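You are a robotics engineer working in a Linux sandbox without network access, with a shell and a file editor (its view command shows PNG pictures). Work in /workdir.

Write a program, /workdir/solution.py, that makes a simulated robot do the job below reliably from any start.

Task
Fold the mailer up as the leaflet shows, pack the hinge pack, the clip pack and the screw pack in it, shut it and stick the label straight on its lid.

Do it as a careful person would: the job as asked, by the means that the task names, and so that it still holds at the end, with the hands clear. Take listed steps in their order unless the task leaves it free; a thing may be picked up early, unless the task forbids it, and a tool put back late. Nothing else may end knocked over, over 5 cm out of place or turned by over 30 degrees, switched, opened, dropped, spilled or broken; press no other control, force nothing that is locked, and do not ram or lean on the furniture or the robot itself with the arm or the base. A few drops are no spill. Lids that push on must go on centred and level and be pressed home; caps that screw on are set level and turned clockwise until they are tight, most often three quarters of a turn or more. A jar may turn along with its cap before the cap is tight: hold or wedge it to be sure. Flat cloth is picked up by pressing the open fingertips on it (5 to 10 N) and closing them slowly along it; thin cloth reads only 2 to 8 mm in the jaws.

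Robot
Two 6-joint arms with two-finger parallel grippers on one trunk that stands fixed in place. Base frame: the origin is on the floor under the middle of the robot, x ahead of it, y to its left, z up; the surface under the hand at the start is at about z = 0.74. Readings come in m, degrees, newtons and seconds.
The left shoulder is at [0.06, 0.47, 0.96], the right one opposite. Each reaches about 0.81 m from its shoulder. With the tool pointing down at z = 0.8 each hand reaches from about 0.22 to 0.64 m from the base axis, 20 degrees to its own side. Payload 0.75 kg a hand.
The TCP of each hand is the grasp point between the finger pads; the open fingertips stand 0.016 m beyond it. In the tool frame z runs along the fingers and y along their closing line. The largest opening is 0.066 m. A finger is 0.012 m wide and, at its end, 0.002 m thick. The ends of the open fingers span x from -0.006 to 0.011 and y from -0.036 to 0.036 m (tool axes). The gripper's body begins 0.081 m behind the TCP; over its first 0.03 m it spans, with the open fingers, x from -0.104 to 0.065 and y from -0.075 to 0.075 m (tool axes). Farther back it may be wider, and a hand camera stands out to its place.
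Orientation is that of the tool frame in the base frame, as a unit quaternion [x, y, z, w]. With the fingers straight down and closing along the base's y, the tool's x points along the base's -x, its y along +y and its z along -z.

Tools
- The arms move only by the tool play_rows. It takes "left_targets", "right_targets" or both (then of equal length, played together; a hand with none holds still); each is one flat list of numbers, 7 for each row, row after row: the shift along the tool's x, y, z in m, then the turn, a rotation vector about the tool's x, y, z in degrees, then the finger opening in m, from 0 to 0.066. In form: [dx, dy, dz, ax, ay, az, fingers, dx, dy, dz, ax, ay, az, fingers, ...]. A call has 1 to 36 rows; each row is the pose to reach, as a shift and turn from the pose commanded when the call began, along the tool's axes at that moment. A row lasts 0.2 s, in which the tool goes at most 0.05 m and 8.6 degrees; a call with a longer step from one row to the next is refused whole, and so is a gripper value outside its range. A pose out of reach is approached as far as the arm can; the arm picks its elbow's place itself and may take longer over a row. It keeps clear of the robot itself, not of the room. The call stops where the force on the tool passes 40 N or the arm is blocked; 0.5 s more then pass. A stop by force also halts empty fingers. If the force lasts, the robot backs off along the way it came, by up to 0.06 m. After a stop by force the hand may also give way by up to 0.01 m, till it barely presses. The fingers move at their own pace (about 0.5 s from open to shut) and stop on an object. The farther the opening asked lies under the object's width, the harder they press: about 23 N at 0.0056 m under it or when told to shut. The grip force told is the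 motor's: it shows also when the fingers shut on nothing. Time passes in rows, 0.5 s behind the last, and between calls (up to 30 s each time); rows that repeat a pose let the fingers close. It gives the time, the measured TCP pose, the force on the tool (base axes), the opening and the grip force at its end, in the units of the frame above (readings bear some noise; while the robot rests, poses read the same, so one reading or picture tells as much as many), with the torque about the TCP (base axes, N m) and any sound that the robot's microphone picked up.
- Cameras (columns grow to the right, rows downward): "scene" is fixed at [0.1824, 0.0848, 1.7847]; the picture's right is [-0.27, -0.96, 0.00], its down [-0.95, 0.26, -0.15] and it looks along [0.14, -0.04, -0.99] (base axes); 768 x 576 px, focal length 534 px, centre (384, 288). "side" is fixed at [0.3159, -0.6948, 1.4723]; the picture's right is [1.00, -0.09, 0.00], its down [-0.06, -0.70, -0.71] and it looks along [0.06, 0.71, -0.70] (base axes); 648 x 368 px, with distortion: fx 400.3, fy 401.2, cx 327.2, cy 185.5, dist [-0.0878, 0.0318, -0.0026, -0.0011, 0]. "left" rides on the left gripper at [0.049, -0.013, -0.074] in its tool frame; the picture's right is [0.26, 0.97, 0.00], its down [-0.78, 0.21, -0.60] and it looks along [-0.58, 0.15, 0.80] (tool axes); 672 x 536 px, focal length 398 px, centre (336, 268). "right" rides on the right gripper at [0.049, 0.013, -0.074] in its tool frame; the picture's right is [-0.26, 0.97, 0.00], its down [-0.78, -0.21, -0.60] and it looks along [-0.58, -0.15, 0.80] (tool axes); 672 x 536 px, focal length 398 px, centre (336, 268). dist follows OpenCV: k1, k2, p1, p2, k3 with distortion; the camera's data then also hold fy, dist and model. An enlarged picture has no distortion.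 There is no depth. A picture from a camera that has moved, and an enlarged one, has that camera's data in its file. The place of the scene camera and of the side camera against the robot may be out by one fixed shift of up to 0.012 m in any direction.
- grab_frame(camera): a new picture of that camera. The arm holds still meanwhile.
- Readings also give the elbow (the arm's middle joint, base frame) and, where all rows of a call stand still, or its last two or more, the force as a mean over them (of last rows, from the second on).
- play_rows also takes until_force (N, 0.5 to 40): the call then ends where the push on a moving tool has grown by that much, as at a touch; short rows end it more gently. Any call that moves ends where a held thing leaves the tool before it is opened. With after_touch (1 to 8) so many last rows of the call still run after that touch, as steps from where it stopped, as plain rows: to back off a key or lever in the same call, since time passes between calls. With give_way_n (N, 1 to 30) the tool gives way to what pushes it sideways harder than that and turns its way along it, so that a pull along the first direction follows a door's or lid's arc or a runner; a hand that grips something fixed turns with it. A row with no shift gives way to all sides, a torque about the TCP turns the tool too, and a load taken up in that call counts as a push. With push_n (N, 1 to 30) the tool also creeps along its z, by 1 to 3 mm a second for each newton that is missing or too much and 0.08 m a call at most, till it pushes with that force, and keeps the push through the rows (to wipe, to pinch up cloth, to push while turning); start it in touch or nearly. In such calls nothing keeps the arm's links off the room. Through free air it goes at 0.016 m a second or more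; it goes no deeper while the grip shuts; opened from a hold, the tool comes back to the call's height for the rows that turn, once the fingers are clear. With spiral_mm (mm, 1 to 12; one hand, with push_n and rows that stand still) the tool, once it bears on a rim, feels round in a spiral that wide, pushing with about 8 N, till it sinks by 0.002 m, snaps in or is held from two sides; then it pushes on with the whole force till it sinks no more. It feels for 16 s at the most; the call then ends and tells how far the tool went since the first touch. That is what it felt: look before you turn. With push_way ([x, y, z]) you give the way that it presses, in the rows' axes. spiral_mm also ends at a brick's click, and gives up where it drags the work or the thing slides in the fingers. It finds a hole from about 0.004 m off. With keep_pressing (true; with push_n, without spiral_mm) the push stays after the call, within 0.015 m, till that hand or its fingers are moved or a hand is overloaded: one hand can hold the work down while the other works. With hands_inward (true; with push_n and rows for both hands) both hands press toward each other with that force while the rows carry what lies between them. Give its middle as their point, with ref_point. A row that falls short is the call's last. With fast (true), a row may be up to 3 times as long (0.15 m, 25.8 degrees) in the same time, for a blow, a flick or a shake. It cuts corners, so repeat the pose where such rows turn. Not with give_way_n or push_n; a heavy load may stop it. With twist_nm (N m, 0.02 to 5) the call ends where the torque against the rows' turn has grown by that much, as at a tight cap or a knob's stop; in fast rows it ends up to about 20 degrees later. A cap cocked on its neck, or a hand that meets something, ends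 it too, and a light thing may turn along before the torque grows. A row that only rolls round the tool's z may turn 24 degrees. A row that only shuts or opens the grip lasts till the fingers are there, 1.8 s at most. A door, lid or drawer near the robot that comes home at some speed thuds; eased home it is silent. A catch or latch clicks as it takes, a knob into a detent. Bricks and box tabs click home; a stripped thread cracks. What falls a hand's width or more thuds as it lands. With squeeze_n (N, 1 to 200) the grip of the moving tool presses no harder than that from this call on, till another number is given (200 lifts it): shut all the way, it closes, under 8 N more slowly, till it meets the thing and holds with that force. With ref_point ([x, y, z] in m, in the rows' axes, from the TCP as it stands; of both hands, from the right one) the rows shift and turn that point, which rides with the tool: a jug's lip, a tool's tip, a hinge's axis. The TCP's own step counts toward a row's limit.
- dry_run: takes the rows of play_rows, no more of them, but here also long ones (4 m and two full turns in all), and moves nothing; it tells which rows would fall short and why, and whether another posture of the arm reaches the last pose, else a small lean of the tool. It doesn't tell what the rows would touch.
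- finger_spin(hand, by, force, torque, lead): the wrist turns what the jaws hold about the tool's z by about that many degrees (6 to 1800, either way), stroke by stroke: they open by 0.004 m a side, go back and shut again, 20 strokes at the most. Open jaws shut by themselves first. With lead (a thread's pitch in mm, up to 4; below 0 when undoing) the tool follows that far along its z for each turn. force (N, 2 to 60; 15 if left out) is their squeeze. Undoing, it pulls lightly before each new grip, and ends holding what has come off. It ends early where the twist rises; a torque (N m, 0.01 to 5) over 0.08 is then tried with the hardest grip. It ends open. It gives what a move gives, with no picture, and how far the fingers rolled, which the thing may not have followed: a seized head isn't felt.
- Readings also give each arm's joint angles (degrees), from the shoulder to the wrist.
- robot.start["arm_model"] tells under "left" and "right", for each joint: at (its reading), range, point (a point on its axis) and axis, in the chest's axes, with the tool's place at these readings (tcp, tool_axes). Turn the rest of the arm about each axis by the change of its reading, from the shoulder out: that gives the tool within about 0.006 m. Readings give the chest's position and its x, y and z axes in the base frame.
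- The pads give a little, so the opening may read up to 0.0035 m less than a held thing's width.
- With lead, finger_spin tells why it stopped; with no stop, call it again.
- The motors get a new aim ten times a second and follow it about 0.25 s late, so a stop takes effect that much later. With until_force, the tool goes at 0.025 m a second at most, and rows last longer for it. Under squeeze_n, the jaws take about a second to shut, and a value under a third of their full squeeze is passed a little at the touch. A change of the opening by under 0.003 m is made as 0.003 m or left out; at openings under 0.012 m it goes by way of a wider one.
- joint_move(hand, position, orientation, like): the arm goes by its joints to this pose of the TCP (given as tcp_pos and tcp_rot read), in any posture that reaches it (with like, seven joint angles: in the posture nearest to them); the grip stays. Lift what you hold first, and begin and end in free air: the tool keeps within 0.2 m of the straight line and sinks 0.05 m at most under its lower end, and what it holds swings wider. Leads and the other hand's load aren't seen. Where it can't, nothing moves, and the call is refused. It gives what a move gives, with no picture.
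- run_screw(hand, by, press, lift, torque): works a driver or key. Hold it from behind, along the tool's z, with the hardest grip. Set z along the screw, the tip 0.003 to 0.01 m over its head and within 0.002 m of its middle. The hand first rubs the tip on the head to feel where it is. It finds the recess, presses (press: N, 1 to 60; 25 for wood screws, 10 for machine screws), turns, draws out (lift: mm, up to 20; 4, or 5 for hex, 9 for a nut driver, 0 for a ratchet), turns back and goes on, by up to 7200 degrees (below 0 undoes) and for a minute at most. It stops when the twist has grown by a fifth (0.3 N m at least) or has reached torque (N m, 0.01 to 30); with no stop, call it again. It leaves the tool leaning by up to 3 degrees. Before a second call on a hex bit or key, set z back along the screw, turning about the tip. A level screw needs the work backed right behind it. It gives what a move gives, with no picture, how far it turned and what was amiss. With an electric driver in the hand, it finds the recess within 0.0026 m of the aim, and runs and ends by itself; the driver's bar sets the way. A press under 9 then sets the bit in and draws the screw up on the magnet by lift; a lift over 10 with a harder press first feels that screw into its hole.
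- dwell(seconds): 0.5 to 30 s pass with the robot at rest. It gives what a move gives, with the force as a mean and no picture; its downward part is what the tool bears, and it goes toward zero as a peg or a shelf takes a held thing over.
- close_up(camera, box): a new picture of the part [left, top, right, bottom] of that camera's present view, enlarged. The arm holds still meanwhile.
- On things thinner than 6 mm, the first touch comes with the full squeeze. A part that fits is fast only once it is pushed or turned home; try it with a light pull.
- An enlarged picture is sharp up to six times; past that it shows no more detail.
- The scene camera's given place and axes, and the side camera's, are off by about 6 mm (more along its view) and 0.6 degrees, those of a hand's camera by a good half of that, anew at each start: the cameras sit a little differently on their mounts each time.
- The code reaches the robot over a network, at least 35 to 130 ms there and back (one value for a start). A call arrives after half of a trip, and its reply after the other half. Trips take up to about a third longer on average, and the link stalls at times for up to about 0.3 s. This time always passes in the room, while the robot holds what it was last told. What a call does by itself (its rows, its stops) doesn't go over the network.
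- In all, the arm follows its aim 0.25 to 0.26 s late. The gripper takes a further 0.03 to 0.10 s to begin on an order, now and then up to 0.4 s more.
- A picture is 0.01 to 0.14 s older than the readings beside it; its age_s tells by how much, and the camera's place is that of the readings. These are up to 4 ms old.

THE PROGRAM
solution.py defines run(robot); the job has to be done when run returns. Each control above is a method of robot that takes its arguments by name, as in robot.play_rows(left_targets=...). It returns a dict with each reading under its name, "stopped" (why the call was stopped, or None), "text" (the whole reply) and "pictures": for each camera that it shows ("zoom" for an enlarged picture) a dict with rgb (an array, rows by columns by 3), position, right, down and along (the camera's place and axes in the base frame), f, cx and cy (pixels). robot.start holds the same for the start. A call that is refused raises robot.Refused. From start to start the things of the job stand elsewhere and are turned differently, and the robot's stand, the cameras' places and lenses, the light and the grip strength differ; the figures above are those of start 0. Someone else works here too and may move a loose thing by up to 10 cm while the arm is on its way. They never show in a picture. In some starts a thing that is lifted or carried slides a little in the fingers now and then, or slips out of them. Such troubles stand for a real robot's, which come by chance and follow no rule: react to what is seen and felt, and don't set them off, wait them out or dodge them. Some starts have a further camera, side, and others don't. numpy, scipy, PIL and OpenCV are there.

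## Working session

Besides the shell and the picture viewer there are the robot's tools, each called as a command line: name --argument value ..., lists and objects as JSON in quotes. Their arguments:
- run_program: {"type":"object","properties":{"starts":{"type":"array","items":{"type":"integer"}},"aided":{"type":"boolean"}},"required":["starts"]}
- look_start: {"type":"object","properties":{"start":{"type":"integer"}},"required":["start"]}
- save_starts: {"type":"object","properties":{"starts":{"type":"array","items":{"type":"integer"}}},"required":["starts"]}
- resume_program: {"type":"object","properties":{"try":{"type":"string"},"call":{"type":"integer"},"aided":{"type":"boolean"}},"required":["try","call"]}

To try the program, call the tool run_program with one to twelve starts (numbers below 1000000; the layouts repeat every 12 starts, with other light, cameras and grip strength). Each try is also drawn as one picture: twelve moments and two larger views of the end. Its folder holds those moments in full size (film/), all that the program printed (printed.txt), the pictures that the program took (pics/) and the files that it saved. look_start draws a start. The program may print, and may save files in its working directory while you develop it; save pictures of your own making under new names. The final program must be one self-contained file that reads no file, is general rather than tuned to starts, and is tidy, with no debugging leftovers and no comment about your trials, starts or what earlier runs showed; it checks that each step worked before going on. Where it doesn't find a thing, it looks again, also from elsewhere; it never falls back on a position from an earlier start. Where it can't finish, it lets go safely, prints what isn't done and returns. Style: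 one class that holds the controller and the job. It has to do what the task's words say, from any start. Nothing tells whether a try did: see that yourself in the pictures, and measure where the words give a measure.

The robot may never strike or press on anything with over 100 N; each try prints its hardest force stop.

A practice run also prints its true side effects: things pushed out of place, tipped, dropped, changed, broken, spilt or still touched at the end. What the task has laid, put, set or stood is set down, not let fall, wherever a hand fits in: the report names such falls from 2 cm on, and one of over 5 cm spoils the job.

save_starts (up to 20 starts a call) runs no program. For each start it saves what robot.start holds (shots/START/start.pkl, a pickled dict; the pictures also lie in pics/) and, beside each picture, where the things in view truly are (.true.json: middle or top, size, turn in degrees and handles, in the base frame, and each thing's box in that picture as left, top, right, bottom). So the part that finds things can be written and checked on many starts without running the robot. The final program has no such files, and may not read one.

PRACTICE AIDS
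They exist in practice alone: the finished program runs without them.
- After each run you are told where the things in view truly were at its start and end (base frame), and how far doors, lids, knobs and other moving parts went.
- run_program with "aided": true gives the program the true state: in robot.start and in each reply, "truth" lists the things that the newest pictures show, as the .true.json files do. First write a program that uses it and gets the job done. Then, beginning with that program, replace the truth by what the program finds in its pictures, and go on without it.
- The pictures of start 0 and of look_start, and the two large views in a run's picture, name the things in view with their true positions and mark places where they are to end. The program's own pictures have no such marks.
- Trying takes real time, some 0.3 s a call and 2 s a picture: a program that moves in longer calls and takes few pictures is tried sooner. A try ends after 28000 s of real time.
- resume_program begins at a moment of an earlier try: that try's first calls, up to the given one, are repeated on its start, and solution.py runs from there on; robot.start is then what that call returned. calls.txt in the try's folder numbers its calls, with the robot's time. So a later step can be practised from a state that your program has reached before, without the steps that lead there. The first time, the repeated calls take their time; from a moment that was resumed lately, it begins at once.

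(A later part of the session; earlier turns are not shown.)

```bash
cd /workdir && cat src/i_job.py src/g_shut.py
```

```text
    # ------------------------------------------------------------------ the job
    def achieve(self, what, where, step, done, *doubtful, holder=None, tries=4):
        """Does a step, with the mailer at that place and held down, till a look at it shows that it has worked."""
        def held_step():
            self.bring(where)
            if holder:
                self.hold_end(holder)
                self.ang('held', holder)
            step(attempt)
            if holder:
                self.release(holder, up=max(40, 85 - self.aim(holder)[0][2]))

        self.todo = what
        for attempt in self.attempts(what, tries):
            self.venture(held_step)
            self.look(*doubtful)
            if done():
                return
        raise Trouble(f"{tries} tries did not do it")

    def fold_end(self, h, where, roomy):
        """Folds the ears of one end in, raises its side wall at the roomy place and rolls it over them."""
        side = SIDE[h]
        ears, outer = [(name, side) for name in EARS], ("outer", side)
        self.achieve(f"the {h} ears", where, lambda attempt: self.fold_ears(h, attempt),
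                     lambda: all(self.folds[ear] > 72 for ear in ears), *ears, "front", "back", ("wing", side),
                     holder=OTHER[h])
        self.achieve(f"the {h} side wall", roomy, lambda attempt: self.raise_side(h, attempt),
                     lambda: self.folds[outer] > 42 and self.side_turn(h) > 75, outer, holder=OTHER[h])
        self.achieve(f"the {h} inner wall", where, lambda attempt: self.close_side(h, attempt),
                     lambda: side in self.locked and self.folds[outer] > 80, outer, holder=OTHER[h])
        self.folds.update(side_folds(side, SIDE_STATES[-1]), front=90.0, back=89.0)

    def fold_tray(self):
        self.achieve("raising the lid", HOME, self.lift_back, lambda: self.folds["back"] > 25, "back")
        self.achieve("the front wall", LEFT_WORK, lambda _: self.raise_front(),
                     lambda: self.folds["front"] > 84, "front", tries=6)
        self.achieve("the back wall", self.clear_of_feeder(LEFT_WORK, *BACK_HOLD), self.crease_back,
                     lambda: self.folds["back"] > 85.5, "back")
        self.fold_end("left", LEFT_WORK, LEFT_WORK)
        place, tool = self.stroke("right", ("outer", 1), OUTER, 0)[:2]
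        self.fold_end("right", RIGHT_WORK, self.clear_of_feeder(RIGHT_WORK, place + [30, 0, 0], tool))

    def pack(self, name):
        def done():
            self.locate(name)
            return name in self.laid and self.stowed(name)

        self.locate(name)
        self.achieve(f"the {name}", RIGHT_WORK, lambda _: self.stow("left", name), done, tries=6)

    def shut(self):
        self.achieve("the tuck flap", RIGHT_WORK, lambda attempt: self.crease_tuck("left", 116 + 5 * attempt),
                     lambda: self.look_aside("tuck", 45, 170, 50) > 50, holder="right")
        for h in HANDS:
            self.achieve(f"the {h} wing", RIGHT_WORK, lambda attempt: self.crease_wing(h, 170 + 2 * attempt),
                         lambda: self.folds["wing", SIDE[h]] > 78, ("wing", SIDE[h]))
        self.achieve("shutting the lid", RIGHT_WORK, lambda attempt: self.shut_lid("left", attempt),
                     self.lid_is_shut, "lid")

    def work(self):
        self.get_ready()
        self.make_room()
        self.fold_tray()
        for name in PACKS:
            self.pack(name)
        self.shut()
        self.achieve("the label", LABEL_WORK, lambda _: self.stick_label(), self.labelled)
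        self.achieve("pressing the label down", LABEL_WORK, lambda _: self.dab_label("left"), self.lid_is_shut)
        self.park(*HANDS)

    # ------------------------------------------------------------------ the lid
    def crease_wing(self, h, angle):
        """Pushes a wing over while the other hand, astride the front wall, presses on the floor."""
        holder, stops = OTHER[h], []
        for y, z, pitch in ((-62, 85, 72), (-61, 28, 75), (-65, 13, 86), (-66, 3, 90)):
            place, tool = posed(holder, (0, y, z), 90, pitch, 82)
            stops.append((place, turn("y", 7 * SIDE[holder]) @ tool, 56))
        self.fly(**{holder: stops[0]})
        self.settle(holder, within=3)
        self.go(holder, *stops[1:3], step=15)
        self.settle(holder, within=1.5)
        self.go(holder, stops[3], (None, None, None, -22 * UP), step=6)
        self.ang('held')
        self.push_over(h, ("wing", SIDE[h]), WING, angle, 14, 7)
        self.go(holder, (None, None, None, 0 * UP), *stops[2::-1], step=15)

    def crease_tuck(self, h, angle):
        """Clamps the tuck flap by its corner and turns it about its crease."""
        def stop(angle, opening, back=0):
            axes, shift, _ = panels({**self.folds, "tuck": angle})["tuck"]
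            place, tool = posed(h, (52, 238, 1.5), 208, 0, -90)
            return axes @ (place - back * tool[:, 2]) + shift, axes @ tool, opening

        start, rest = self.folds["tuck"], SET * angle
        self.fly(**{h: stop(start, 36, 60)})
        self.go(h, stop(start, 36), step=20)
        self.settle(h, within=1.5)
        self.go(h, stop(start, 0), (None,), squeeze_n=12)
        self.ang('clamped')
        self.go(h, *[(*stop(a, 0), [0, 0.8, 0]) for a in np.linspace(start, angle, 20)[1:]])
        self.call("dwell", seconds=4)
        self.ang('tuck')
        self.go(h, *[(*stop(a, 0), 0 * UP) for a in np.linspace(angle, rest, 8)[1:]])
        self.go(h, stop(rest, 26), (None,), stop(rest, 26, 60))
        self.folds["tuck"] = rest

    def shut_stops(self, h, keys):
        stops = []
        for lid, y, pitch, opening, push_y, push_z in keys:
            tool = turn("y", 14 * SIDE[h]) @ pointing(90, pitch, -90 * SIDE[h])
            far = spot({"back": 91, "lid": lid - 1}, "lid", -8 * SIDE[h], y, 0)
            stops.append((far - opening / 2 * tool[:, 1] * np.sign(tool[1, 1]), tool, opening, A([0, push_y, push_z])))
        return stops

    def pinch_stop(self, h, lid, tuck):
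        """The stop at which the fingertips hold lid and tuck flap at these angles."""
        folds = {"back": 91, "lid": lid - 1, "tuck": tuck}
        _, y, z = spot(folds, "lid", 0, 176, 0) - spot(folds, "tuck", 0, 254, 0)
        pitch = 92 - np.degrees(np.arctan2(z, y))
        return self.shut_stops(h, [(lid, 176, pitch, min(66, np.hypot(y, z)), -0.2, -0.3 - (lid - 46) / 12)])[0]

    def tuck_in(self, h, most):
        """Tips the lid forward and pinches the tuck flap in, to that angle, as it nears the front wall.

        Till then the other hand holds the mailer by its side wall's top, in front of the wing."""
        holder, tipped = OTHER[h], self.folds["lid"] > 35
        self.press(16, inward=[-1.3 * SIDE[holder], 0, 0], **{holder: (*posed(holder, (90, -32, 61), 180, 24), 28)})
        self.ang('held')
        stops = self.shut_stops(h, STRADDLE[1:2] if tipped else TIP_LID)
        self.fly(**{h: (stops[0][0] + 55 * UP, *stops[0][1:3])})
        self.go(h, stops[0], step=20)
        for stop in stops[1:]:
            self.go(h, stop, step=8)
            if self.lag(h)[2] > 14:
                raise Trouble("the lid does not go down")
        if not tipped:
            self.call("dwell", seconds=8)
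            self.ang('tipped')
        self.go(h, *self.shut_stops(h, STRADDLE[2:] if tipped else STRADDLE), step=12)
        self.ang('rest')
        for tuck in np.linspace(72, most, 8):
            place, tool, opening, push = self.pinch_stop(h, 47, tuck)
            self.go(h, (place, tool, None, push), (place, tool, opening), squeeze_n=20)
        self.ang('pinched')
        self.go(h, self.pinch_stop(h, 54, most), self.pinch_stop(h, 61, most), step=5)
        self.ang('61')
        self.release(holder, up=8)
        self.back_off(holder)
        self.ang('free')
        self.go(h, self.pinch_stop(h, 66, most - 3), self.pinch_stop(h, 70, most - 10), step=5)
        self.ang('70')

    def shut_lid(self, h, attempt):
        """Gets the tuck flap behind the front wall and presses the lid home."""
        stops = self.shut_stops(h, PRESS_LID)
        if self.folds["lid"] < 68:
            self.tuck_in(h, 128 + 4 * attempt)
        else:
            stops = stops[2:]
            self.fly(**{h: (stops[0][0] + 50 * UP, *stops[0][1:3])})
        self.go(h, *stops, step=5)
        self.call("dwell", seconds=8)
        self.ang('shut')
        self.release(h, up=50)
        self.folds.update(LID_STATES[-1])

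    def look_aside(self, panel, y, z, pitch):
        """Measures a crease from the left side, as a view from above does not show how high its panel stands."""
        self.fly(left=(*posed("left", (190, y, z), 180, pitch), 66))
        self.call("dwell", seconds=0.5)
        frame = self.origin, self.yaw
        self.fit(self.hand_view("left"), [panel])
        self.origin, self.yaw = frame
        return self.folds[panel]

    def lid_is_shut(self):
        self.folds.update(LID_STATES[-1])
        self.look_aside("lid", -25, 135, 55)
        self.look()
        return self.folds["lid"] > 82
```

```bash
cd /workdir && cat src/d_place.py src/h_label.py src/z_run.py; ls runs/149_start250 runs/149_start250/film; ls runs/149_start250/pics | head -100
```

```text
    # ------------------------------------------------------------------ placing the blank
    def press(self, force, inward=0, height=30, **poses):
        """Comes down on (place, tool axes[, opening]) and keeps pressing there."""
        self.fly(**{h: (p[0] + height * UP, p[1], p[2] if len(p) > 2 else 0) for h, p in poses.items()})
        self.play({h: self.path(h, [(p[0] + [0, 0, 8],)], 13) for h, p in poses.items()})
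        self.settle(*poses)
        self.play({h: self.path(h, [(p[0],), (None, None, None, inward - force * UP)]) for h, p in poses.items()})
        for _ in range(3):
            sunk = {h: self.lag(h)[2] for h in poses if self.lag(h)[2] < -2.5}
            if not sunk:
                return
            if any(self.pose(h)[0][2] < poses[h][0][2] - 12 for h in sunk):
                break
            self.play({h: self.path(h, [(self.aim(h)[0] + [0, 0, depth],)]) for h, depth in sunk.items()})
        raise Trouble("a hand finds nothing to press on")

    def release(self, *hands, up=30):
        """Takes the push off and lifts the hands.

        On a wall's top the fingers part, as they may have caught the card; on the floor they may stand in a slot."""
        openings = {h: max(10 * (self.aim(h)[0][2] > 15), self.grip[h]) for h in hands}
        self.play({h: self.path(h, [(None, None, None, 0 * UP), (None, None, openings[h]), (None,),
                                    (self.aim(h)[0] + up * UP,)], 15) for h in hands})

    def fingertip_for(self, h, track):
        """The steepest tool axes with which a hand can follow these places over the table, or None."""
        if self.world(track)[:, 0].min() < 270:
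            return None
        tools = (pointing(55 * SIDE[h] - self.yaw, pitch, 30 * SIDE[h]) for pitch in (85, 72, 60))
        return next((tool for tool in tools if all(self.easy(h, place, tool) for place in track)), None)

    def plan_drag(self):
        """Tracks and tool axes for two fingertips that drag the flat blank a stretch towards its home.

        Where it might catch on the feeder, it is first drawn away from that."""
        middle, rest, feeder = A([0, 62, 0.0]), wrap(-90 - self.yaw), self.local(self.feeder)
        close = self.origin[1] < HOME[1] - 20 and max(depth_in(OUTLINE, point[:2]) for point in feeder) > -25
        spots = A([(x, y, 3) for x in range(-200, 201, 20) for y in range(-90, 241, 20)
                   if depth_in(OUTLINE, (x, y)) > 16 and all(depth_in(slot, (x, y)) < -20 for slot in SLOTS)])
        for most, farthest in ((65, 150), (45, 150), (30, 100), (15, 80), (0, 50)):
            angle = 0 if close else np.clip(rest, -most, most)
            goal = [*HOME, 0] + turn("z", -90) @ middle - [55 * min(1, abs(rest - angle) / 20), 0, -self.table]
            shift = self.local(self.origin + [0, 60, 0]) if close else self.local(goal) - middle
            shift *= min(1, farthest / (norm(shift) + 1e-6))
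            tracks = np.stack([middle + u * shift + (spots - middle) @ turn("z", u * angle).T
                               for u in np.linspace(0, 1, 5)], 1)
            options = [[(track, tool) for track in tracks
                        for tool in [self.fingertip_for(h, track)] if tool is not None] for h in HANDS]
            pairs = sorted(product(*options), key=lambda pair: (
                abs(norm(pair[0][0][0] - pair[1][0][0]) - 240) + 0.5 * norm(pair[0][0][0] + pair[1][0][0] - 2 * middle)
                + 400 * (pair[0][1][2, 2] + pair[1][1][2, 2])))
            for (left, left_tool), (right, right_tool) in pairs:
                if (self.world(left) - self.world(right))[:, 1].min() > 110 and all(
                        clearance(np.vstack([a + HAND @ left_tool.T, feeder]), b, right_tool) > 32
                        for a, b in zip(left, right)):
                    return {"left": (left, left_tool), "right": (right, right_tool)}
        raise Trouble("the blank is out of reach")

    def drag(self, tracks, force=12):
        """Presses fingertips on the card and slides it along their tracks."""
        self.press(force, **{h: (track[0], tool) for h, (track, tool) in tracks.items()})
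        count = int(max(norm(np.diff(track, axis=0)).max() for track, _ in tracks.values()) / 10) + 1
        plans = {}
        for h, (track, _) in tracks.items():
            track = track - track[0] + self.aim(h)[0]
            places = np.vstack([np.linspace(a, b, count + 1)[1:] for a, b in zip(track, track[1:])])
            ways = np.repeat(np.diff(track, axis=0), count, 0)
            pushes = 0.3 * force * ways / (norm(ways)[:, None] + 2) - [0, 0, force]
            plans[h] = self.path(h, [(place, None, None, push) for place, push in zip(places, pushes)])
        self.play(plans)
        for _ in range(3):
            lags = {h: self.lag(h) * [1, 1, 0] for h in tracks if norm(self.lag(h)[:2]) > 3}
            more = {h: min(force / 7, 0.8 * norm(lag) / self.give(h, unit(lag))) * unit(lag) for h, lag in lags.items()}
            if more:
                self.play({h: self.path(h, [(None, None, None, self.push[h] - more[h]), (None,)]) for h in more})
        self.release(*tracks)

    def end_spot(self, h):
        """Where, and with what tool axes, shut fingers can drag their own end of the mailer.

        On a rolled wall the fingers stand side by side: one under the other would dig into its top. On the floor
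        they keep well away from the slots."""
        if self.folds["inner", SIDE[h]] > 80:
            return posed(h, (86, -28, 61), 180, 28)
        return self.floor_spot(h, 62, 71)

    def floor_spot(self, h, x=78, pitch=78):
        """A place on the floor at the hand's own end, and tool axes; farther in once that end is being folded."""
        if max(self.folds[name, SIDE[h]] for name in ("outer", *EARS)) > 30:
            x, pitch = 45, 78
        place, tool = posed(h, (x, -14, 3), 180, pitch, -90)
        return place, turn("x", 6) @ tool

    def press_top(self, h):
        """Presses on the top of the rolled wall at the hand's own end."""
        self.press(16, inward=[-1.3 * SIDE[h], 0, 0], **{h: (*self.end_spot(h), 30)})

    def hold_end(self, h):
        """Holds the mailer down at the hand's own end: by its floor, astride a rolled wall where there is room.

        Once it is packed, it is held by that wall's top."""
        if self.folds["inner", SIDE[h]] <= 80 or abs(self.origin[1]) > 70:
            self.press(18, **{h: self.floor_spot(h)})
        elif any(map(self.in_mailer, self.packs)):
            self.press_top(h)
        else:
            place, tool = posed(h, (103, -14, 3), 180, 90, -90)
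            self.press(20, height=75, **{h: (place, turn("x", 6) @ tool, 60)})

    def bring(self, goal):
        """Slides the mailer till it lies square at that place; it takes two hands to turn it or once it is packed."""
        for _ in range(4):
            shift, angle = self.local([*goal, self.table]), wrap(-90 - self.yaw)
            if norm(shift) < 14 and abs(angle) < 5.5:
                return
            if abs(angle) > 4 or any(map(self.in_mailer, self.packs)):
                spots, angle = {h: self.end_spot(h) for h in HANDS}, np.clip(angle, -25, 25)
            else:
                h = "left" if self.origin[1] + goal[1] > 30 else "right"
                spots, angle = {h: posed(h, (15, -12, 3), 150, 84, -120)}, 0
            self.drag({h: (A([u * shift + turn("z", u * angle) @ place for u in (0, 0.5, 1)]),
                           turn("z", angle) @ tool) for h, (place, tool) in spots.items()})
            carried = {name: self.local(self.packs[name][0]) for name in self.packs if self.in_mailer(name)}
            self.origin, self.yaw = self.world(shift), self.yaw + angle
            self.packs.update({name: (self.world(foot), self.packs[name][1] + angle, self.packs[name][2])
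                               for name, foot in carried.items()})
            self.look()

    def at_home(self):
        return norm(self.origin[:2] - HOME) < 9 and abs(wrap(self.yaw + 90)) < 3

    def get_ready(self):
        """Calibrates hands and cameras on the flat blank and brings it before the robot, lid away."""
        self.find_blank()
        for _ in range(5):
            before, at_home = self.world(OUTLINE @ np.eye(2, 3)), self.at_home()
            views = self.survey()
            view = self.find_blank()
            if norm(self.world(OUTLINE @ np.eye(2, 3)) - before).max() > 3:
                continue
            good = self.calibrate(views)
            self.fix_scene(view)
            self.view_room()
            if good and at_home:
                return
            for _ in range(12):
                if self.at_home():
                    break
                self.venture(lambda: self.drag(self.plan_drag()))
                self.find_blank()
        raise Trouble("the blank could not be placed and measured")
    # ------------------------------------------------------------------ the label
    def seek_label(self, view):
        """Where a view best shows a white label on a dark feeder, its free end towards the robot; as a label pose."""
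        colours, grid = self.plan_view(view, self.table + FEEDER_HEIGHT, 2.5)
        white = np.log(cv2.morphologyEx(colours.min(2), cv2.MORPH_CLOSE, np.ones((5, 5), np.uint8)) + 15)
        shown = colours.any(2)
        white = cv2.copyMakeBorder(np.where(shown, white, np.median(white[shown])), *[45] * 4, cv2.BORDER_REPLICATE)
        near = np.uint8((abs(grid - [470, -380]) < [190, 200]).all(-1))     # within the right hand's reach
        offsets, best = np.moveaxis(np.mgrid[-45:46, -45:46], 0, -1) * 2.5, (-np.inf,)
        for yaw in range(-175, 0, 5):
            x, y = np.moveaxis(offsets @ turn("z", yaw)[:2, :2], -1, 0)
            label = (abs(x) < 28) & (abs(y) < 41)
            parts = [(abs(x - beside) < 11) & (abs(y - 25) < 38) for beside in (44, -44)]
            parts.append((abs(x) < 50) & (abs(y - 68) < 22))
            light, *dark = (cv2.matchTemplate(white, np.float32(part / part.sum()), cv2.TM_CCORR)
                            for part in (label, *parts))
            _, score, _, (j, i) = cv2.minMaxLoc(light - np.max(dark, 0), near)
            best = max(best, (score, *grid[i, j], yaw))
        self.cost = best[0]
        return A([*best[1:3], self.table + FEEDER_HEIGHT, best[3], 0, 0])

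    @staticmethod
    def label_axes(pose):
        return turn("z", pose[3]) @ turn("x", -pose[4]) @ turn("y", pose[5])

    def fit_label(self, view, guess, spread, start=-50):
        """Fits the label's pose (base place, yaw, dip, roll) to its outline beyond `start`; None if it isn't there."""
        scale = view.f / norm(guess[:3] - view.place)
        white = np.log(cv2.morphologyEx(view.soft[..., 2], cv2.MORPH_CLOSE,
                                        np.ones((2 * int(1.5 * scale) + 3,) * 2, np.uint8)) + 15)
        rim, out = LABEL_RIM[LABEL_RIM[:, 1] > start], LABEL_OUT[LABEL_RIM[:, 1] > start]

        def misfit(pose):
            error = ((view.pixel(pose[:3] + rim @ self.label_axes(pose).T) - at) * normal).sum(1)[fall > 0.1]
            return np.r_[np.arcsinh(error / (reach / 6)), (pose - guess) / spread]

        pose = guess
        for reach in np.maximum(3, scale * A([14, 10, 5, 2, 1])):
            axes = self.label_axes(pose)
            at, normal, fall = view.edges(white, pose[:3] + rim @ axes.T,
                                          np.cross(UP, out) @ axes.T, out @ axes.T, reach)
            pose = least_squares(misfit, pose, max_nfev=20).x
        self.cost = (abs(misfit(pose)[:-6]) < 1.7).sum() / len(rim)
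        return pose if (abs(misfit(pose)[:-6]) < 1.7).sum() > 0.55 * len(rim) else None

    def label_on_feeder(self, view):
        pose = self.seek_label(view)
        return self.fit_label(view if view.hand else self.scene_view(pose[:3], 260), pose, A([8, 8, 0.5, 8, 0.5, 0.5]))

    def find_label(self):
        """The label's pose on its feeder, by the scene camera or else by the right hand's from several places."""
        for view in self.looks("right", (400, -570), (300, -360)):
            pose = self.label_on_feeder(view)
            if pose is not None:
                return pose
        raise Trouble("the label is not on its feeder")

    def take_label(self, h):
        """Grips the label by the end that stands out over its feeder and peels it off.

        The jaws come on from the inner side, and more steeply where the wrist would else meet the arm's own foot."""
        def grasp(x, y, z, opening=None):
            axes = turn("z", pose[3] - self.yaw)
            return self.local(pose[:3]) + axes @ [x, y, z], axes @ pointing(90, pitch, 90), opening

        pose = self.find_label()
        for pitch in range(28, 53, 4):
            wrists = [self.world(place - 216 * tool[:, 2]) for place, tool, _ in (grasp(-25, -50, 0), grasp(0, -29, 0))]
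            if norm(A(wrists)[:, :2] - [60, -470]).min() > 128:
                break
        print('label', pose, self.cost, pitch)
        self.rebend(h, -1)
        self.fly(**{h: grasp(-25, -50, 44, 66)})
        self.settle(h, within=2)
        pose = self.fit_label(self.hand_view(h), pose, A([8, 8, 8, 3, 3, 3]))
        if pose is None:
            raise Trouble("the hand's camera does not show the label")
        print('label', pose, self.cost)
        self.go(h, grasp(-54, -32, 36, 30), grasp(-54, -30, 2), step=14)
        self.settle(h, within=1.5)
        self.go(h, grasp(0, -29, 2), step=9)
        self.settle(h, within=1.2)
        self.go(h, (None, None, 0), (None,), (None,), squeeze_n=15)
        self.go(h, *[grasp(0, y, z) for y, z in ((-26, 12), (-20, 30), (-13, 60), (-13, 95))], step=6)

    def aim_label(self, h):
        """Holds the label over its place on the lid, steering by the scene camera."""
        place, yaw, bias = LABEL_PLACE + [0, -16, 50], 0, np.zeros(3)
        self.fly(**{h: (place + 30 * UP, pointing(90, 28, 90))})
        for _ in range(5):
            self.go(h, (place, pointing(90 + yaw, 28, 90)), step=12)
            self.settle(h)
            self.fit(self.scene_view(self.world([0, 0, 30]), 420))
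            tip, tool = self.pose(h)
            guess = np.r_[self.world(tip + 23 * tool[:, 2] - 2.5 * UP) + bias, self.yaw + yaw, 35, 0]
            pose = self.fit_label(self.scene_view(guess[:3], 240), guess, A([8, 8, 1, 5, 1, 1]), -12)
            if pose is None:
                if self.label_on_feeder(self.scene_view()) is not None:
                    raise Trouble("the label has stayed on its feeder")
                continue
            far = self.local(pose[:3] + 42.5 * self.label_axes(pose)[:, 1])
            miss, askew = (LABEL_PLACE + [0, 41, 0] - far) * [1, 1, 0], wrap(self.yaw - pose[3])
            print('aim', pose, self.cost, miss, askew); self.ang()
            if norm(miss) < 2 and abs(askew) < 0.8:
                return
            bias += pose[:3] - guess[:3]
            place, yaw = (far + miss + turn("z", askew) @ (tip - far)) * [1, 1, 0] + place * UP, yaw + askew

    def lay_label(self, h):
        """Lays the label down from its far edge on; the other hand holds it there while the finger is drawn out."""
        over = self.aim(h)[0] * [1, 1, 0] + LABEL_PLACE * UP
        self.go(h, *[(over + [0, y, z],) for y, z in ((0, 37), (-4, 30), (-8.5, 21), (-11, 12), (-12, 6))], step=3)
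        self.press(8, **{OTHER[h]: (LABEL_PLACE + [0, 18, 3], pointing(90 + 90 * SIDE[OTHER[h]], 62))})
        self.go(h, (None, None, 7), (None,), (over + [0, -22, 8],), step=3)
        self.go(h, (over + [0, -34, 12],), step=5)
        self.go(h, (over + [25, -34, 30],), (over + [60, -22, 80],), step=15)
        self.release(OTHER[h], up=70)

    def dab_label(self, h):
        """Presses the label down all over; rubbing would shift the mailer."""
        tool = pointing(90, 84)
        self.fly(**{h: (LABEL_PLACE + [0, 34, 30], tool, 0)})
        for opening, places in ((0, (34, 11, -11, -34)), (44, (-35, -12, 12, 35))):
            for y in places:
                above = LABEL_PLACE + [0, y, 12]
                self.go(h, (above, tool, opening), (None,), step=12)
                self.settle(h, within=2.5)
                self.go(h, (above - 12 * UP,), (None, None, None, -11 * UP), *[(None,)] * 5,
                        (None, None, None, 0 * UP), (above,), step=6)
        self.go(h, (above + 50 * UP,))

    def labelled(self):
        """Whether the label lies straight on the lid, clear of its edges."""
        guess = np.r_[self.world(LABEL_PLACE), self.yaw, 0, 0]
        pose = self.fit_label(self.scene_view(guess[:3], 240), guess, A([8, 8, 0.5, 5, 1, 1]))
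        print('labelled', None if pose is None else (self.local(pose[:3]), wrap(pose[3] - self.yaw)), self.cost)
        if pose is None:
            return False
        return abs(wrap(pose[3] - self.yaw)) < 4 and abs(self.local(pose[:3])[1] - LABEL_PLACE[1]) < 9

    def stick_label(self):
        self.take_label("right")
        self.aim_label("right")
        self.lay_label("right")

    def finish(self):
        """Does the job; where it cannot be finished, lets go and tells what is left."""
        try:
            self.work()
        except Trouble as trouble:
            print(f"Not done: {self.todo} and all that follows ({trouble}).")
            self.let_go()
            with suppress(Trouble):
                self.park(*HANDS)
        else:
            print("The mailer is folded, packed, shut and labelled.")


def run(robot):
    Job(robot).finish()
runs/149_start250:
calls.txt
film
film.png
pics
printed.txt
solution.py

runs/149_start250/film:
00_0s.png
01_80s.png
02_143s.png
03_257s.png
04_375s.png
05_524s.png
06_803s.png
07_1043s.png
08_1099s.png
09_1130s.png
10_1304s.png
11_1491s.png
000_left.json
000_left.png
000_right.json
000_right.png
000_scene.json
000_scene.png
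000_side.json
000_side.png
004_scene.json
004_scene.png
005_zoom.json
005_zoom.png
008_left.json
008_left.png
012_left.json
012_left.png
015_left.json
015_left.png
019_left.json
019_left.png
022_left.json
022_left.png
026_left.json
026_left.png
029_left.json
029_left.png
033_left.json
033_left.png
038_right.json
038_right.png
041_right.json
041_right.png
045_right.json
045_right.png
048_right.json
048_right.png
052_right.json
052_right.png
055_right.json
055_right.png
059_right.json
059_right.png
062_right.json
062_right.png
065_scene.json
065_scene.png
066_zoom.json
066_zoom.png
067_scene.json
067_scene.png
068_scene.json
068_scene.png
069_zoom.json
069_zoom.png
086_scene.json
086_scene.png
087_zoom.json
087_zoom.png
104_scene.json
104_scene.png
105_zoom.json
105_zoom.png
122_scene.json
122_scene.png
123_zoom.json
123_zoom.png
139_scene.json
139_scene.png
140_zoom.json
140_zoom.png
156_scene.json
156_scene.png
157_zoom.json
157_zoom.png
172_scene.json
172_scene.png
173_zoom.json
173_zoom.png
187_scene.json
187_scene.png
188_zoom.json
188_zoom.png
191_left.json
191_left.png
194_left.json
194_left.png
197_left.json
197_left.png
201_left.json
201_left.png
204_left.json
204_left.png
207_left.json
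207_left.png
210_left.json
210_left.png
214_left.json
214_left.png
218_right.json
218_right.png
```

```bash
cd /workdir && cat src/f_pack.py src/b_ctl.py
```

```text
    # ------------------------------------------------------------------ the packs
    def find_pack(self, view, name):
        """Where a view shows a pack: its foot in the base frame, its yaw and its size as it lies; or None."""
        channel, least, (length, width, height), _ = PACKS[name]
        own = view.soft[..., channel]
        mask = (own - np.delete(view.soft, channel, 2).max(2)) / (own + 20) > least
        mask = cv2.morphologyEx(mask.astype(np.uint8), cv2.MORPH_CLOSE, np.ones((7, 7), np.uint8))
        ways, found = A([turn("z", angle)[:2, 0] for angle in range(0, 360, 10)]).T, []
        for blob in cv2.findContours(mask, cv2.RETR_EXTERNAL, cv2.CHAIN_APPROX_SIMPLE)[0]:
            pixels = cv2.convexHull(blob)[:, 0] + 0.5
            outline = view.point(pixels, self.table + height)
            middle, area = outline.mean(0), cv2.contourArea(outline[:, :2].astype(np.float32))
            ahead = (middle - view.place) @ view.axes[:, 2] > 0
            if not (ahead and 0.25 < area / (length * width) < 3 and 170 < middle[0] < 760 and abs(middle[1]) < 640):
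                continue
            scale = norm(middle - view.place) / view.f
            lidward = unit(view.pixel(middle + turn("z", self.yaw)[:, 1]) - view.pixel(middle)) @ ways > 0.1
            slack = np.where(lidward & self.over_floor(middle), 0, np.inf)      # the lid may hide its far end
            for size, yaw in product(A([(length, width, height), (length, height, width)]), (0, 60, 120)):
                def misfit(x):
                    corners = (CUBE * size) @ turn("z", x[2]).T + [x[0], x[1], self.table]
                    return scale * np.minimum(slack, (view.pixel(corners) @ ways).max(0) - (pixels @ ways).max(0) - 0.5)
                fit = least_squares(misfit, [*middle[:2], yaw], loss="cauchy", f_scale=1.5, max_nfev=30)
                found.append((fit.cost + 25 * (size[2] > height), A([*fit.x[:2], self.table]), fit.x[2], size))
        self.cost = min(found, key=lambda f: f[0])[0] if found else None
        return min(found, key=lambda f: f[0])[1:] if found else None

    def locate(self, name):
        """Notes where a pack lies, by the scene camera or else by the left hand's from several places."""
        for view in self.looks("left", (400, 570), (430, 150), (300, 300), (430, 400), (280, 500), (330, 0)):
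            seen = self.find_pack(view, name)
            if seen and not view.hand:
                seen = self.find_pack(self.scene_view(seen[0], 300), name)
            if seen:
                self.packs[name] = seen
                print('locate', name, seen, self.cost)
                return
        raise Trouble(f"the {name} is not to be seen")

    def still_there(self, h, name, place, tool):
        """Brings a hand over a place on a pack and measures the pack from there; tells whether it lay as expected."""
        foot, yaw, _ = self.packs[name]
        self.fly(**{h: (place + 62 * UP + 12 * tool[:, 0], tool, 66)})
        self.call("dwell", seconds=0.5)
        seen = self.find_pack(self.hand_view(h), name)
        if seen is None:
            raise Trouble(f"the {name} is not where it was")
        self.packs[name] = seen
        print('seen', name, seen, self.cost, seen[0] - foot)
        return norm(seen[0] - foot) < 14 and abs(wrap(seen[1] - yaw, 180)) < 20

    def pack_top(self, name):
        """Points on a pack's top, in the base frame."""
        foot, yaw, size = self.packs[name]
        return foot + (PACK_TOP * size) @ turn("z", yaw).T

    def in_the_way(self, name, shift=0, margin=0):
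        """Whether a pack would hinder the folding, once it is shifted so."""
        top = (self.pack_top(name) + shift)[:, None, :2]
        return (abs(top - WORK_AREAS[:, 0]) < WORK_AREAS[:, 1] + margin).all(-1).any()

    def over_floor(self, place):
        return (abs(self.local(place)[:2]) < [90, 54]).all()

    def in_mailer(self, name):
        return self.over_floor(self.packs[name][0])

    def stowed(self, name):
        """Whether a pack lies at its place in the mailer and leaves room for wings and tuck flap."""
        top = self.local(self.pack_top(name))[:, :2]
        return (abs(top - [0, 14]) < [82, 50]).all() and abs(top[:, 0].mean() - PACKS[name][3][0]) < 14

    def plan_slide(self, h, name):
        """Track and tool axes for a fingertip that slides a pack: in the mailer to its place, else to a free spot."""
        def effort(track):
            crowding = [max(0, 62 - norm(points - place).min()) for place in track[1:]]
            return norm(track[-1] - start) + 2 * sum(crowding) + 6 * crowding[-1]

        foot, _, size = self.packs[name]
        start, points = self.local(foot) + size * UP, self.obstacles(h, name)
        if self.in_mailer(name):
            track = np.linspace(start, [*PACKS[name][3], start[2]], 3) + 3 * UP
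        else:
            spots = A(list(product(range(300, 561, 20), range(290, 471, 20), [self.table])))
            track = min((np.linspace(start, self.local(spot) + size * UP, 3 + int(norm(spot - foot) / 20))
                         for spot in spots if not self.in_the_way(name, spot - foot, 12)), key=effort)
        tools = [pointing(azimuth - self.yaw, pitch, 180) for pitch in (78, 62) for azimuth in (-35, 0, -70, 35, -105)]
        return track, max(tools, key=lambda tool: min(
            min(20, clearance(points, place, tool)) - 30 * (not self.easy(h, place, tool)) for place in track))

    def slide_pack(self, h, name):
        """Slides a pack with a fingertip on its top; the mailer is held if the pack lies in it."""
        if self.in_mailer(name):
            self.hold_end(OTHER[h])
            self.drag({h: self.plan_slide(h, name)}, 6)
            self.release(OTHER[h])
            return
        track, tool = self.plan_slide(h, name)
        if not self.still_there(h, name, track[0] - 10 * UP, tool):
            raise Trouble(f"the {name} has been moved")
        print('slide', name, self.world(track[0]), self.world(track[-1]))
        self.drag({h: self.plan_slide(h, name)}, 6)

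    def make_room(self):
        """Slides packs aside that lie where the mailer's left end is to be folded."""
        self.todo = "making room"
        for _ in range(8):
            for name in PACKS:
                self.locate(name)
            hindering = [name for name in PACKS if self.in_the_way(name)]
            if not hindering:
                break
            self.venture(lambda: self.slide_pack("left", max(hindering, key=lambda name: self.packs[name][0][1])))
            self.park("left")

    def grasp_for(self, h, name):
        """Fingertip place and tool axes with which a hand can take a pack by its long sides, or None."""
        foot, yaw, size = self.packs[name]
        place, points = self.local(foot) + (size[2] - 11 + 3 * self.in_mailer(name)) * UP, self.obstacles(h, name)

        def ease(tool):
            joints = [self.solve(h, place + way, tool) for way in (0, 62 * UP + 12 * tool[:, 0])]
            if any(q is None for q in joints):
                return -1
            return min(12, clearance(points, place, tool, size[1] + 20),
                       *(min(q[2] - 20, q[4] - 10, 175 - abs(q[5])) for q in joints))

        tools = (pointing(yaw - self.yaw + flip, pitch, 180) for pitch in (72, 81, 62) for flip in (0, 180))
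        tool = max(tools, key=ease)
        return (place, tool) if ease(tool) > 3 else None

    def holding(self, h, name):
        if abs(self.opening(h) + 1.5 - self.packs[name][2][1]) > 5:
            raise Trouble(f"the {name} is not in the fingers")

    def close_in(self, h, name):
        """Brings a hand over a pack and checks its place from there; gives the grasp, or None if there is none."""
        for _ in range(4):
            grasp = self.grasp_for(h, name)
            if grasp is None or self.still_there(h, name, *grasp):
                return self.grasp_for(h, name)
        raise Trouble(f"the {name} keeps moving")

    def take_pack(self, h, name, place, tool):
        """Grips a pack gently and lifts it clear."""
        self.fly(**{h: (place + 26 * UP, tool, self.packs[name][2][1] + 20)})
        self.settle(h, within=1.5)
        self.go(h, (place,), step=10)
        if self.lag(h)[2] > 4:
            raise Trouble(f"a finger came down on the {name}")
        self.go(h, (None, None, 0), (None,), (None,), squeeze_n=12)
        self.holding(h, name)
        self.go(h, (place + (34 + 42 * self.in_mailer(name)) * UP,), step=12)
        self.holding(h, name)

    def carry_pack(self, h, name):
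        """Carries a pack to beside the mailer, where the hand has room to turn."""
        rows = self.route(h, A([270 * SIDE[h], -45, 55]), pointing(90, 88, 180), 0, name)
        joints = [self.goal[h]] + [row[0] for row in rows]
        self.play({h: [(a + (b - a) * k / 3, 0, 0 * UP) for a, b in zip(joints, joints[1:]) for k in (1, 2, 3)]})
        self.holding(h, name)

    def put_pack(self, h, name):
        """Sets a pack down at its place in the mailer, the hand leaning off the side wall."""
        (x, y), size = PACKS[name][3], self.packs[name][2]
        place, tool = A([x, y, size[2] - 8 + abs(x) / 12]), turn("y", -x / 4) @ pointing(90, 72, 180)
        above = place + 68 * UP + [0, -16, 0]
        self.go(h, ([180 * SIDE[h], -40, above[2] + 6], pointing(90, 82, 180)), step=20)
        self.holding(h, name)
        self.check_place()
        self.go(h, (above, tool), step=20)
        self.holding(h, name)
        self.go(h, (place + 24 * UP,), step=15)
        self.holding(h, name)
        self.settle(h, within=1.2)
        self.go(h, (place,), (None, None, None, -3 * UP), step=6)
        self.holding(h, name)
        self.go(h, (None, None, size[1] + 6, 0 * UP), (None,))
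        self.go(h, (place - 25 * tool[:, 2],), (above + 15 * UP,), step=12)

    def set_down(self, h):
        """Lowers what a hand may hold till it bears on something."""
        while self.grip[h] == 0 and self.opening(h) > 10 and self.aim(h)[0][2] > 9 and self.lag(h)[2] < 5:
            self.go(h, (self.aim(h)[0] - 6 * UP,))

    def stow(self, h, name):
        """Puts a pack into the mailer, or slides it if the fingers have no room round it."""
        self.laid.discard(name)
        self.locate(name)
        grasp = self.close_in(h, name)
        if grasp is None:
            self.slide_pack(h, name)
        else:
            try:
                self.take_pack(h, name, *grasp)
                self.carry_pack(h, name)
                self.put_pack(h, name)
            except Trouble:
                self.set_down(h)
                raise
        self.laid.add(name)
class Job:
    # ------------------------------------------------------------------ the arms
    def __init__(self, robot):
        self.robot, self.now = robot, robot.start
        self.todo = "placing the blank"                         # the step in hand
        self.table = TABLE
        self.origin, self.yaw = A([350, 0, TABLE]), -90.0       # the mailer's frame
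        self.zero = {h: np.zeros(6) for h in HANDS}             # true less read joint angles
        self.mount = {h: np.zeros(6) for h in HANDS}            # true less told place of a hand camera
        self.scene_fix = np.zeros(6)
        self.shift = {h: np.zeros(3) for h in HANDS}            # true less told place of a shoulder
        self.wrist = {h: np.zeros(6) for h in HANDS}            # true less told seat of the fingers
        self.folds = dict.fromkeys(list(PANELS)[1:], 0.0)       # the angle of each crease
        self.seen = dict(self.folds)                            # these angles at the last look
        self.room, self.feeder = ROOM, None                     # points on other things, in the base frame
        self.grip, self.bent = {h: 66.0 for h in HANDS}, {h: 1 for h in HANDS}
        self.sent, self.goal, self.way, self.trim, self.push = {}, {}, {}, {}, {}
        self.clicks = 0                                         # how many the microphone has picked up
        self.locked = set()                                     # sides whose tabs have clicked
        self.packs = {}                                         # each pack's foot, yaw and size as last seen
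        self.laid = set()                                       # packs that a hand has set in the mailer
        self.adrift = set()                                     # hands whose command is not exactly known
        for h in HANDS:
            self.push[h] = np.zeros(3)
            self.rest(h)
        self.scene = View(robot.start["pictures"]["scene"])
        self.cast = {camera: self.colour_cast(View(robot.start["pictures"][camera])) for camera in ("scene", *HANDS)}

    def call(self, name, **arguments):
        try:
            reply = getattr(self.robot, name)(**arguments)
        except self.robot.Refused as refusal:
            raise Trouble(str(refusal)) from None
        if "left_tcp_pos" in reply:
            self.now = reply
        self.clicks += sum(heard.count("click") for heard in re.findall("heard:.*", reply["text"]))
        return reply

    def reading(self, h):
        tool = Rotation.from_quat(self.now[h + "_tcp_rot"]).as_matrix()
        return 1000 * A(self.now[h + "_tcp_pos"]) + tool @ TIP, tool

    def joints(self, h):
        """The joint angles as read, refined by the finer reading of the tool's pose."""
        coarse = np.delete(A(self.now[h + "_joint angles"], float), 2)
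        fine = inverse(h, *self.reading(h), np.copysign(1, coarse[4]))
        return fine if fine is not None and abs(fine - coarse).max() < 1 else coarse

    def opening(self, h):
        return 1000 * self.now[h + "_opening"]

    def stopped(self, h):
        """After a stop the robot commands the pose that it measured; an arm that rests on nothing has sagged since."""
        q = self.joints(h)
        self.sent[h] = forward(h, q - (self.push[h][2] > -10) * yielding(h, q, np.zeros(3))[0])
        self.adrift.add(h)

    def rest(self, h):
        """Takes the arm's present pose as its aim."""
        self.stopped(h)
        self.goal[h], self.way[h], self.trim[h], self.push[h] = self.joints(h), np.zeros(6), np.zeros(6), np.zeros(3)

    def anchor(self, h):
        """Rows are relative; in free air, this gives the hand the command that it is thought to have."""
        place, tool = self.sent[h]
        self.call("joint_move", hand=h, position=((place - tool @ TIP) / 1000).tolist(),
                  orientation=Rotation.from_matrix(tool).as_quat().tolist(),
                  like=np.insert(self.goal[h], 2, 0).tolist())
        self.adrift.discard(h)

    def rebend(self, h, bent):
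        """Bends a wrist down (1) or up (-1), high over its own side of the table."""
        if self.bent[h] != bent:
            place = self.local([440, -330 * SIDE[h], self.table + 220])
            tools = {1: pointing(25 * SIDE[h] - self.yaw, 78), -1: pointing(10 * SIDE[h] - self.yaw, 28, 90 * SIDE[h])}
            self.fly(**{h: (place, tools[-bent])})
            self.bent[h] = bent
            q = self.goal[h] = self.solve(h, place, tools[bent])
            self.sent[h] = forward(h, q - yielding(h, q, np.zeros(3))[0])
            self.anchor(h)

    def world(self, place):
        return self.origin + A(place, float) @ turn("z", self.yaw).T

    def local(self, place):
        return (A(place, float) - self.origin) @ turn("z", self.yaw)

    def true_pose(self, h, q):
        place, tool = forward(h, q + self.zero[h])
        return place + self.shift[h] + tool @ self.wrist[h][:3], tool @ rotation(self.wrist[h][3:])

    def pose_at(self, h, q):
        place, tool = self.true_pose(h, q)
        return self.local(place), turn("z", -self.yaw) @ tool

    def pose(self, h):
        """Where the fingertips truly are, in the mailer's frame."""
        return self.pose_at(h, self.joints(h))

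    def aim(self, h):
        return self.pose_at(h, self.goal[h])

    def lag(self, h):
        return self.pose(h)[0] - self.aim(h)[0]

    def solve(self, h, place, tool):
        tool = turn("z", self.yaw) @ tool @ rotation(-self.wrist[h][3:])
        q = inverse(h, self.world(place) - self.shift[h] - tool @ self.wrist[h][:3], tool, self.bent[h])
        return None if q is None else q - self.zero[h]

    def reach(self, h, place, tool):
        """Joint angles for a pose; at the end of the arm's reach the tool leans a little, away from the shoulder."""
        lean = unit(np.cross(tool[:, 2], place - self.local([60, -470 * SIDE[h], 960])))
        for angle in np.arange(0, 12, 0.5):
            q = self.solve(h, place, rotation(angle * lean) @ tool)
            if q is not None:
                return q
        raise Trouble(f"the {h} hand cannot reach {np.round(self.world(place))}")

    def easy(self, h, place, tool):
        """Whether a pose lies well within reach, with the wrist bent enough to be steered."""
        q = self.solve(h, place, tool)
        return q is not None and q[2] > 34 and abs(q[4]) > 24

    def path(self, h, stops, step=30, swing=6.5):
        """Rows (joints, opening, push) through stops of (place, tool axes, opening, push); None keeps one."""
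        rows = []
        last = [*self.aim(h), self.grip[h], self.push[h]]
        for stop in stops:
            stop = list(stop) + [None] * 4
            new = [a if b is None else A(b, float) for a, b in zip(last, stop)]
            spin = rotvec(last[1].T @ new[1])
            n = int(np.ceil(max(1, norm(new[0] - last[0]) / step, norm(spin) / swing,
                                norm(new[3] - last[3]) / 4) - 1e-3))
            for u in np.arange(1, n + 1) / n:
                q = self.reach(h, last[0] + u * (new[0] - last[0]), last[1] @ rotation(u * spin))
                rows.append((q, float(new[2]), last[3] + u * (new[3] - last[3])))
            last = new
        return rows

    @staticmethod
    def sweep(h, q0, q1):
        """Joint angles, row by row, of a quick move through free air."""
        places, tools = zip(*(forward(h, q) for q in np.linspace(q0, q1, 11)))
        pace = max(norm(np.diff(places, axis=0)).max() / 72,
                   max(norm(rotvec(a.T @ b)) for a, b in zip(tools, tools[1:])) / 17)
        n = int(np.ceil(10 * pace)) + 1
        return [q0 + u * (q1 - q0) for u in (np.r_[0.5, np.arange(1.5, n - 1), n - 1] / (n - 1) if n > 1 else [1])]

    def obstacles(self, h, but=None):
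        """Points on all that a hand has to keep clear of, but for the pack of that name."""
        card = np.vstack([DOTS[key] @ axes[:, :2].T + shift + 1.5 * axes[:, 2]
                          for key, (axes, shift, _) in panels(self.folds).items()])
        place, tool = self.aim(OTHER[h])
        return np.vstack([card[card[:, 2] > 6], place + HAND @ tool.T, self.local(self.room)]
                         + [self.local(self.pack_top(name)) for name in self.packs if name != but])

    def route(self, h, place, tool, grip=None, load=None):
        """Rows that take the arm by its joints to a pose, with a detour where the direct way is not clear."""
        grip = self.grip[h] if grip is None else grip
        start, goal, points = self.goal[h], self.reach(h, place, tool), self.obstacles(h, load)
        width = max(grip, self.grip[h], self.opening(h))

        def near(q):
            place, tool = self.pose_at(h, q)
            ways = [(0, 0, 70), (0, -50, 90), (90 * SIDE[h], -30, 60), -90 * tool[:, 2],
                    (0, -40, 170), (120 * SIDE[h], -60, 150)]
            if load:
                ways = [(0, 0, 30), (70 * SIDE[h], 0, 10), (90 * SIDE[h], -60, 20), (0, -70, 20), *ways[:2]]
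            return [q] + [v for v in (self.solve(h, place + way, tool) for way in ways) if v is not None]

        def risk(q0, q1):
            count = 2 + int(abs(q1 - q0).max() / 3)
            poses = [self.pose_at(h, q) for q in np.linspace(q0, q1, count)[1:-1]]
            return sum(max(0, 22 - min(clearance(points, *pose, width, bool(load)), pose[0][2] + 5)) ** 2 / 20
                       for pose in poses) + abs(q1 - q0).max() / 30

        legs = [(start, goal)]
        if risk(start, goal) > abs(goal - start).max() / 30 + 3:
            outs, ins = ([(risk(q, v), v) for v in near(q)] for q in (start, goal))
            (_, out), (_, into) = min(product(outs, ins), key=lambda p: p[0][0] + p[1][0] + risk(p[0][1], p[1][1]))
            legs = [(a, b) for a, b in ((start, out), (out, into), (into, goal)) if a is not b]
        rows = [q for a, b in legs for q in [*self.sweep(h, a, b), b]][:-1]
        return [(q, grip, np.zeros(3)) for q in rows]

    def play(self, plans, ways=None, resume=6, **options):
        """Plays rows for one hand or both, with each joint's sag and friction made up for."""
        count = max(map(len, plans.values()))
        for first in range(0, count, 36):
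            targets = {}
            for h, plan in plans.items():
                origin, axes = self.sent[h]
                origin, targets[h + "_targets"] = origin - axes @ TIP, []
                for k in range(first, min(first + 36, count)):
                    q, self.grip[h], self.push[h] = plan[min(k, len(plan) - 1)]
                    self.way[h] = ways[h] if ways else np.clip(self.way[h] + (q - self.goal[h]) / 0.1, -1, 1)
                    self.goal[h] = q
                    sag, band = yielding(h, q, turn("z", self.yaw) @ self.push[h])
                    place, tool = self.sent[h] = forward(h, q - sag + band * self.way[h] + self.trim[h])
                    shift = (place - tool @ TIP - origin) @ axes / 1000
                    targets[h + "_targets"] += [*map(float, shift), *map(float, rotvec(axes.T @ tool)),
                                                float(np.clip(self.grip[h] / 1000, 0, 0.066))]
            reply = self.call("play_rows", **targets, **options)
            if "held thing" in (reply["stopped"] or "") and resume:
                # Card that yields between the fingers is taken for a thing that slips: go on from there.
                done = first + int(re.search(r"row (\d+)", reply["stopped"])[1]) - 1
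                for h in HANDS:
                    self.stopped(h)
                rest = {h: plans.get(h, [])[done:] or [(self.goal[h], self.grip[h], self.push[h])] for h in HANDS}
                return self.play(rest, resume=resume - 1, **options)
            astray = any(norm(self.lag(h)) > 35 + 5 * norm(self.push[h][:2]) for h in plans)
            if reply["stopped"] or "out of reach" in reply["text"] or astray:
                for h in HANDS if reply["stopped"] else plans:
                    self.rest(h)
                raise Trouble(reply["stopped"] or "a hand fell short of its way")

    def go(self, h, *stops, step=30, swing=6.5, **options):
        """Takes a hand through stops. If the other holds the mailer down, it takes up the sideways push."""
        plans, other = {h: self.path(h, stops, step, swing)}, OTHER[h]
        if self.push[other][2] < -10:
            plans[other] = [(self.goal[other], self.grip[other],
                             self.push[other] + 0.8 * (self.push[h] - push) * [1, 1, 0])
                            for *_, push in plans[h]]
        self.play(plans, **options)

    def fly(self, **poses):
        """Takes hands through free air to (place, tool axes[, opening])."""
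        for h in poses:
            self.trim[h] = np.zeros(6)
        self.play({h: self.route(h, *pose) for h, pose in poses.items()}, fast=True)
        for h in self.adrift & set(poses):
            self.anchor(h)

    def settle(self, *hands, within=0.8):
        """Trims the command of hands in free air till they stand where they should."""
        for most in (16, 13, 10, 8):
            plans, ways = {}, {}
            for h in (h for h in hands if norm(self.lag(h)) > within):
                if norm(self.lag(h)) > most:
                    raise Trouble(f"something is in the {h} hand's way")
                error = self.goal[h] - self.joints(h)
                error *= abs(error) > [0.04, 0.04, 0.05, 0.1, 0.1, 0.3]
                back = (error != 0) & (error * self.way[h] <= 0)
                self.trim[h] = self.trim[h] + np.clip(np.where(back, 0.5, 1) * error, -1, 1)
                plans[h] = [(self.goal[h], self.grip[h], self.push[h])]
                ways[h] = np.where(back, np.sign(error), self.way[h])
            if not plans:
                break
            self.play(plans, ways)

    def park(self, *hands):
        """Takes hands up and aside, out of the scene camera's way."""
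        for h in hands:
            self.rebend(h, 1)
        poses = {h: (self.local([300, -400 * SIDE[h], self.table + 230]), pointing(55 * SIDE[h] - self.yaw, 75))
                 for h in hands}
        if self.adrift or any(norm(self.aim(h)[0] - place) > 1 for h, (place, _) in poses.items()):
            self.fly(**poses)

    def venture(self, step):
        """Does a step; if it meets with trouble, says so and draws the hands back."""
        try:
            step()
        except Trouble as trouble:
            print(f"Trouble with {self.todo}: {trouble}")
            self.let_go()

    def let_go(self):
        """Takes all pushes off and draws the hands back from the work, the one that holds it down last."""
        for h in sorted(HANDS, key=lambda h: -self.push[h][2]):
            place, tool = self.aim(h)
            ways = (-65 * tool[:, 2] + 10 * UP, 65 * UP, 30 * UP) if place[2] < 170 else ()
            for way in ways:
                try:
                    self.go(h, (None, None, None, 0 * UP), (None, None, min(66, self.opening(h) + 10)), (None,),
                            (place + way,), step=12)
                    break
                except Trouble:
                    place = self.aim(h)[0]
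```

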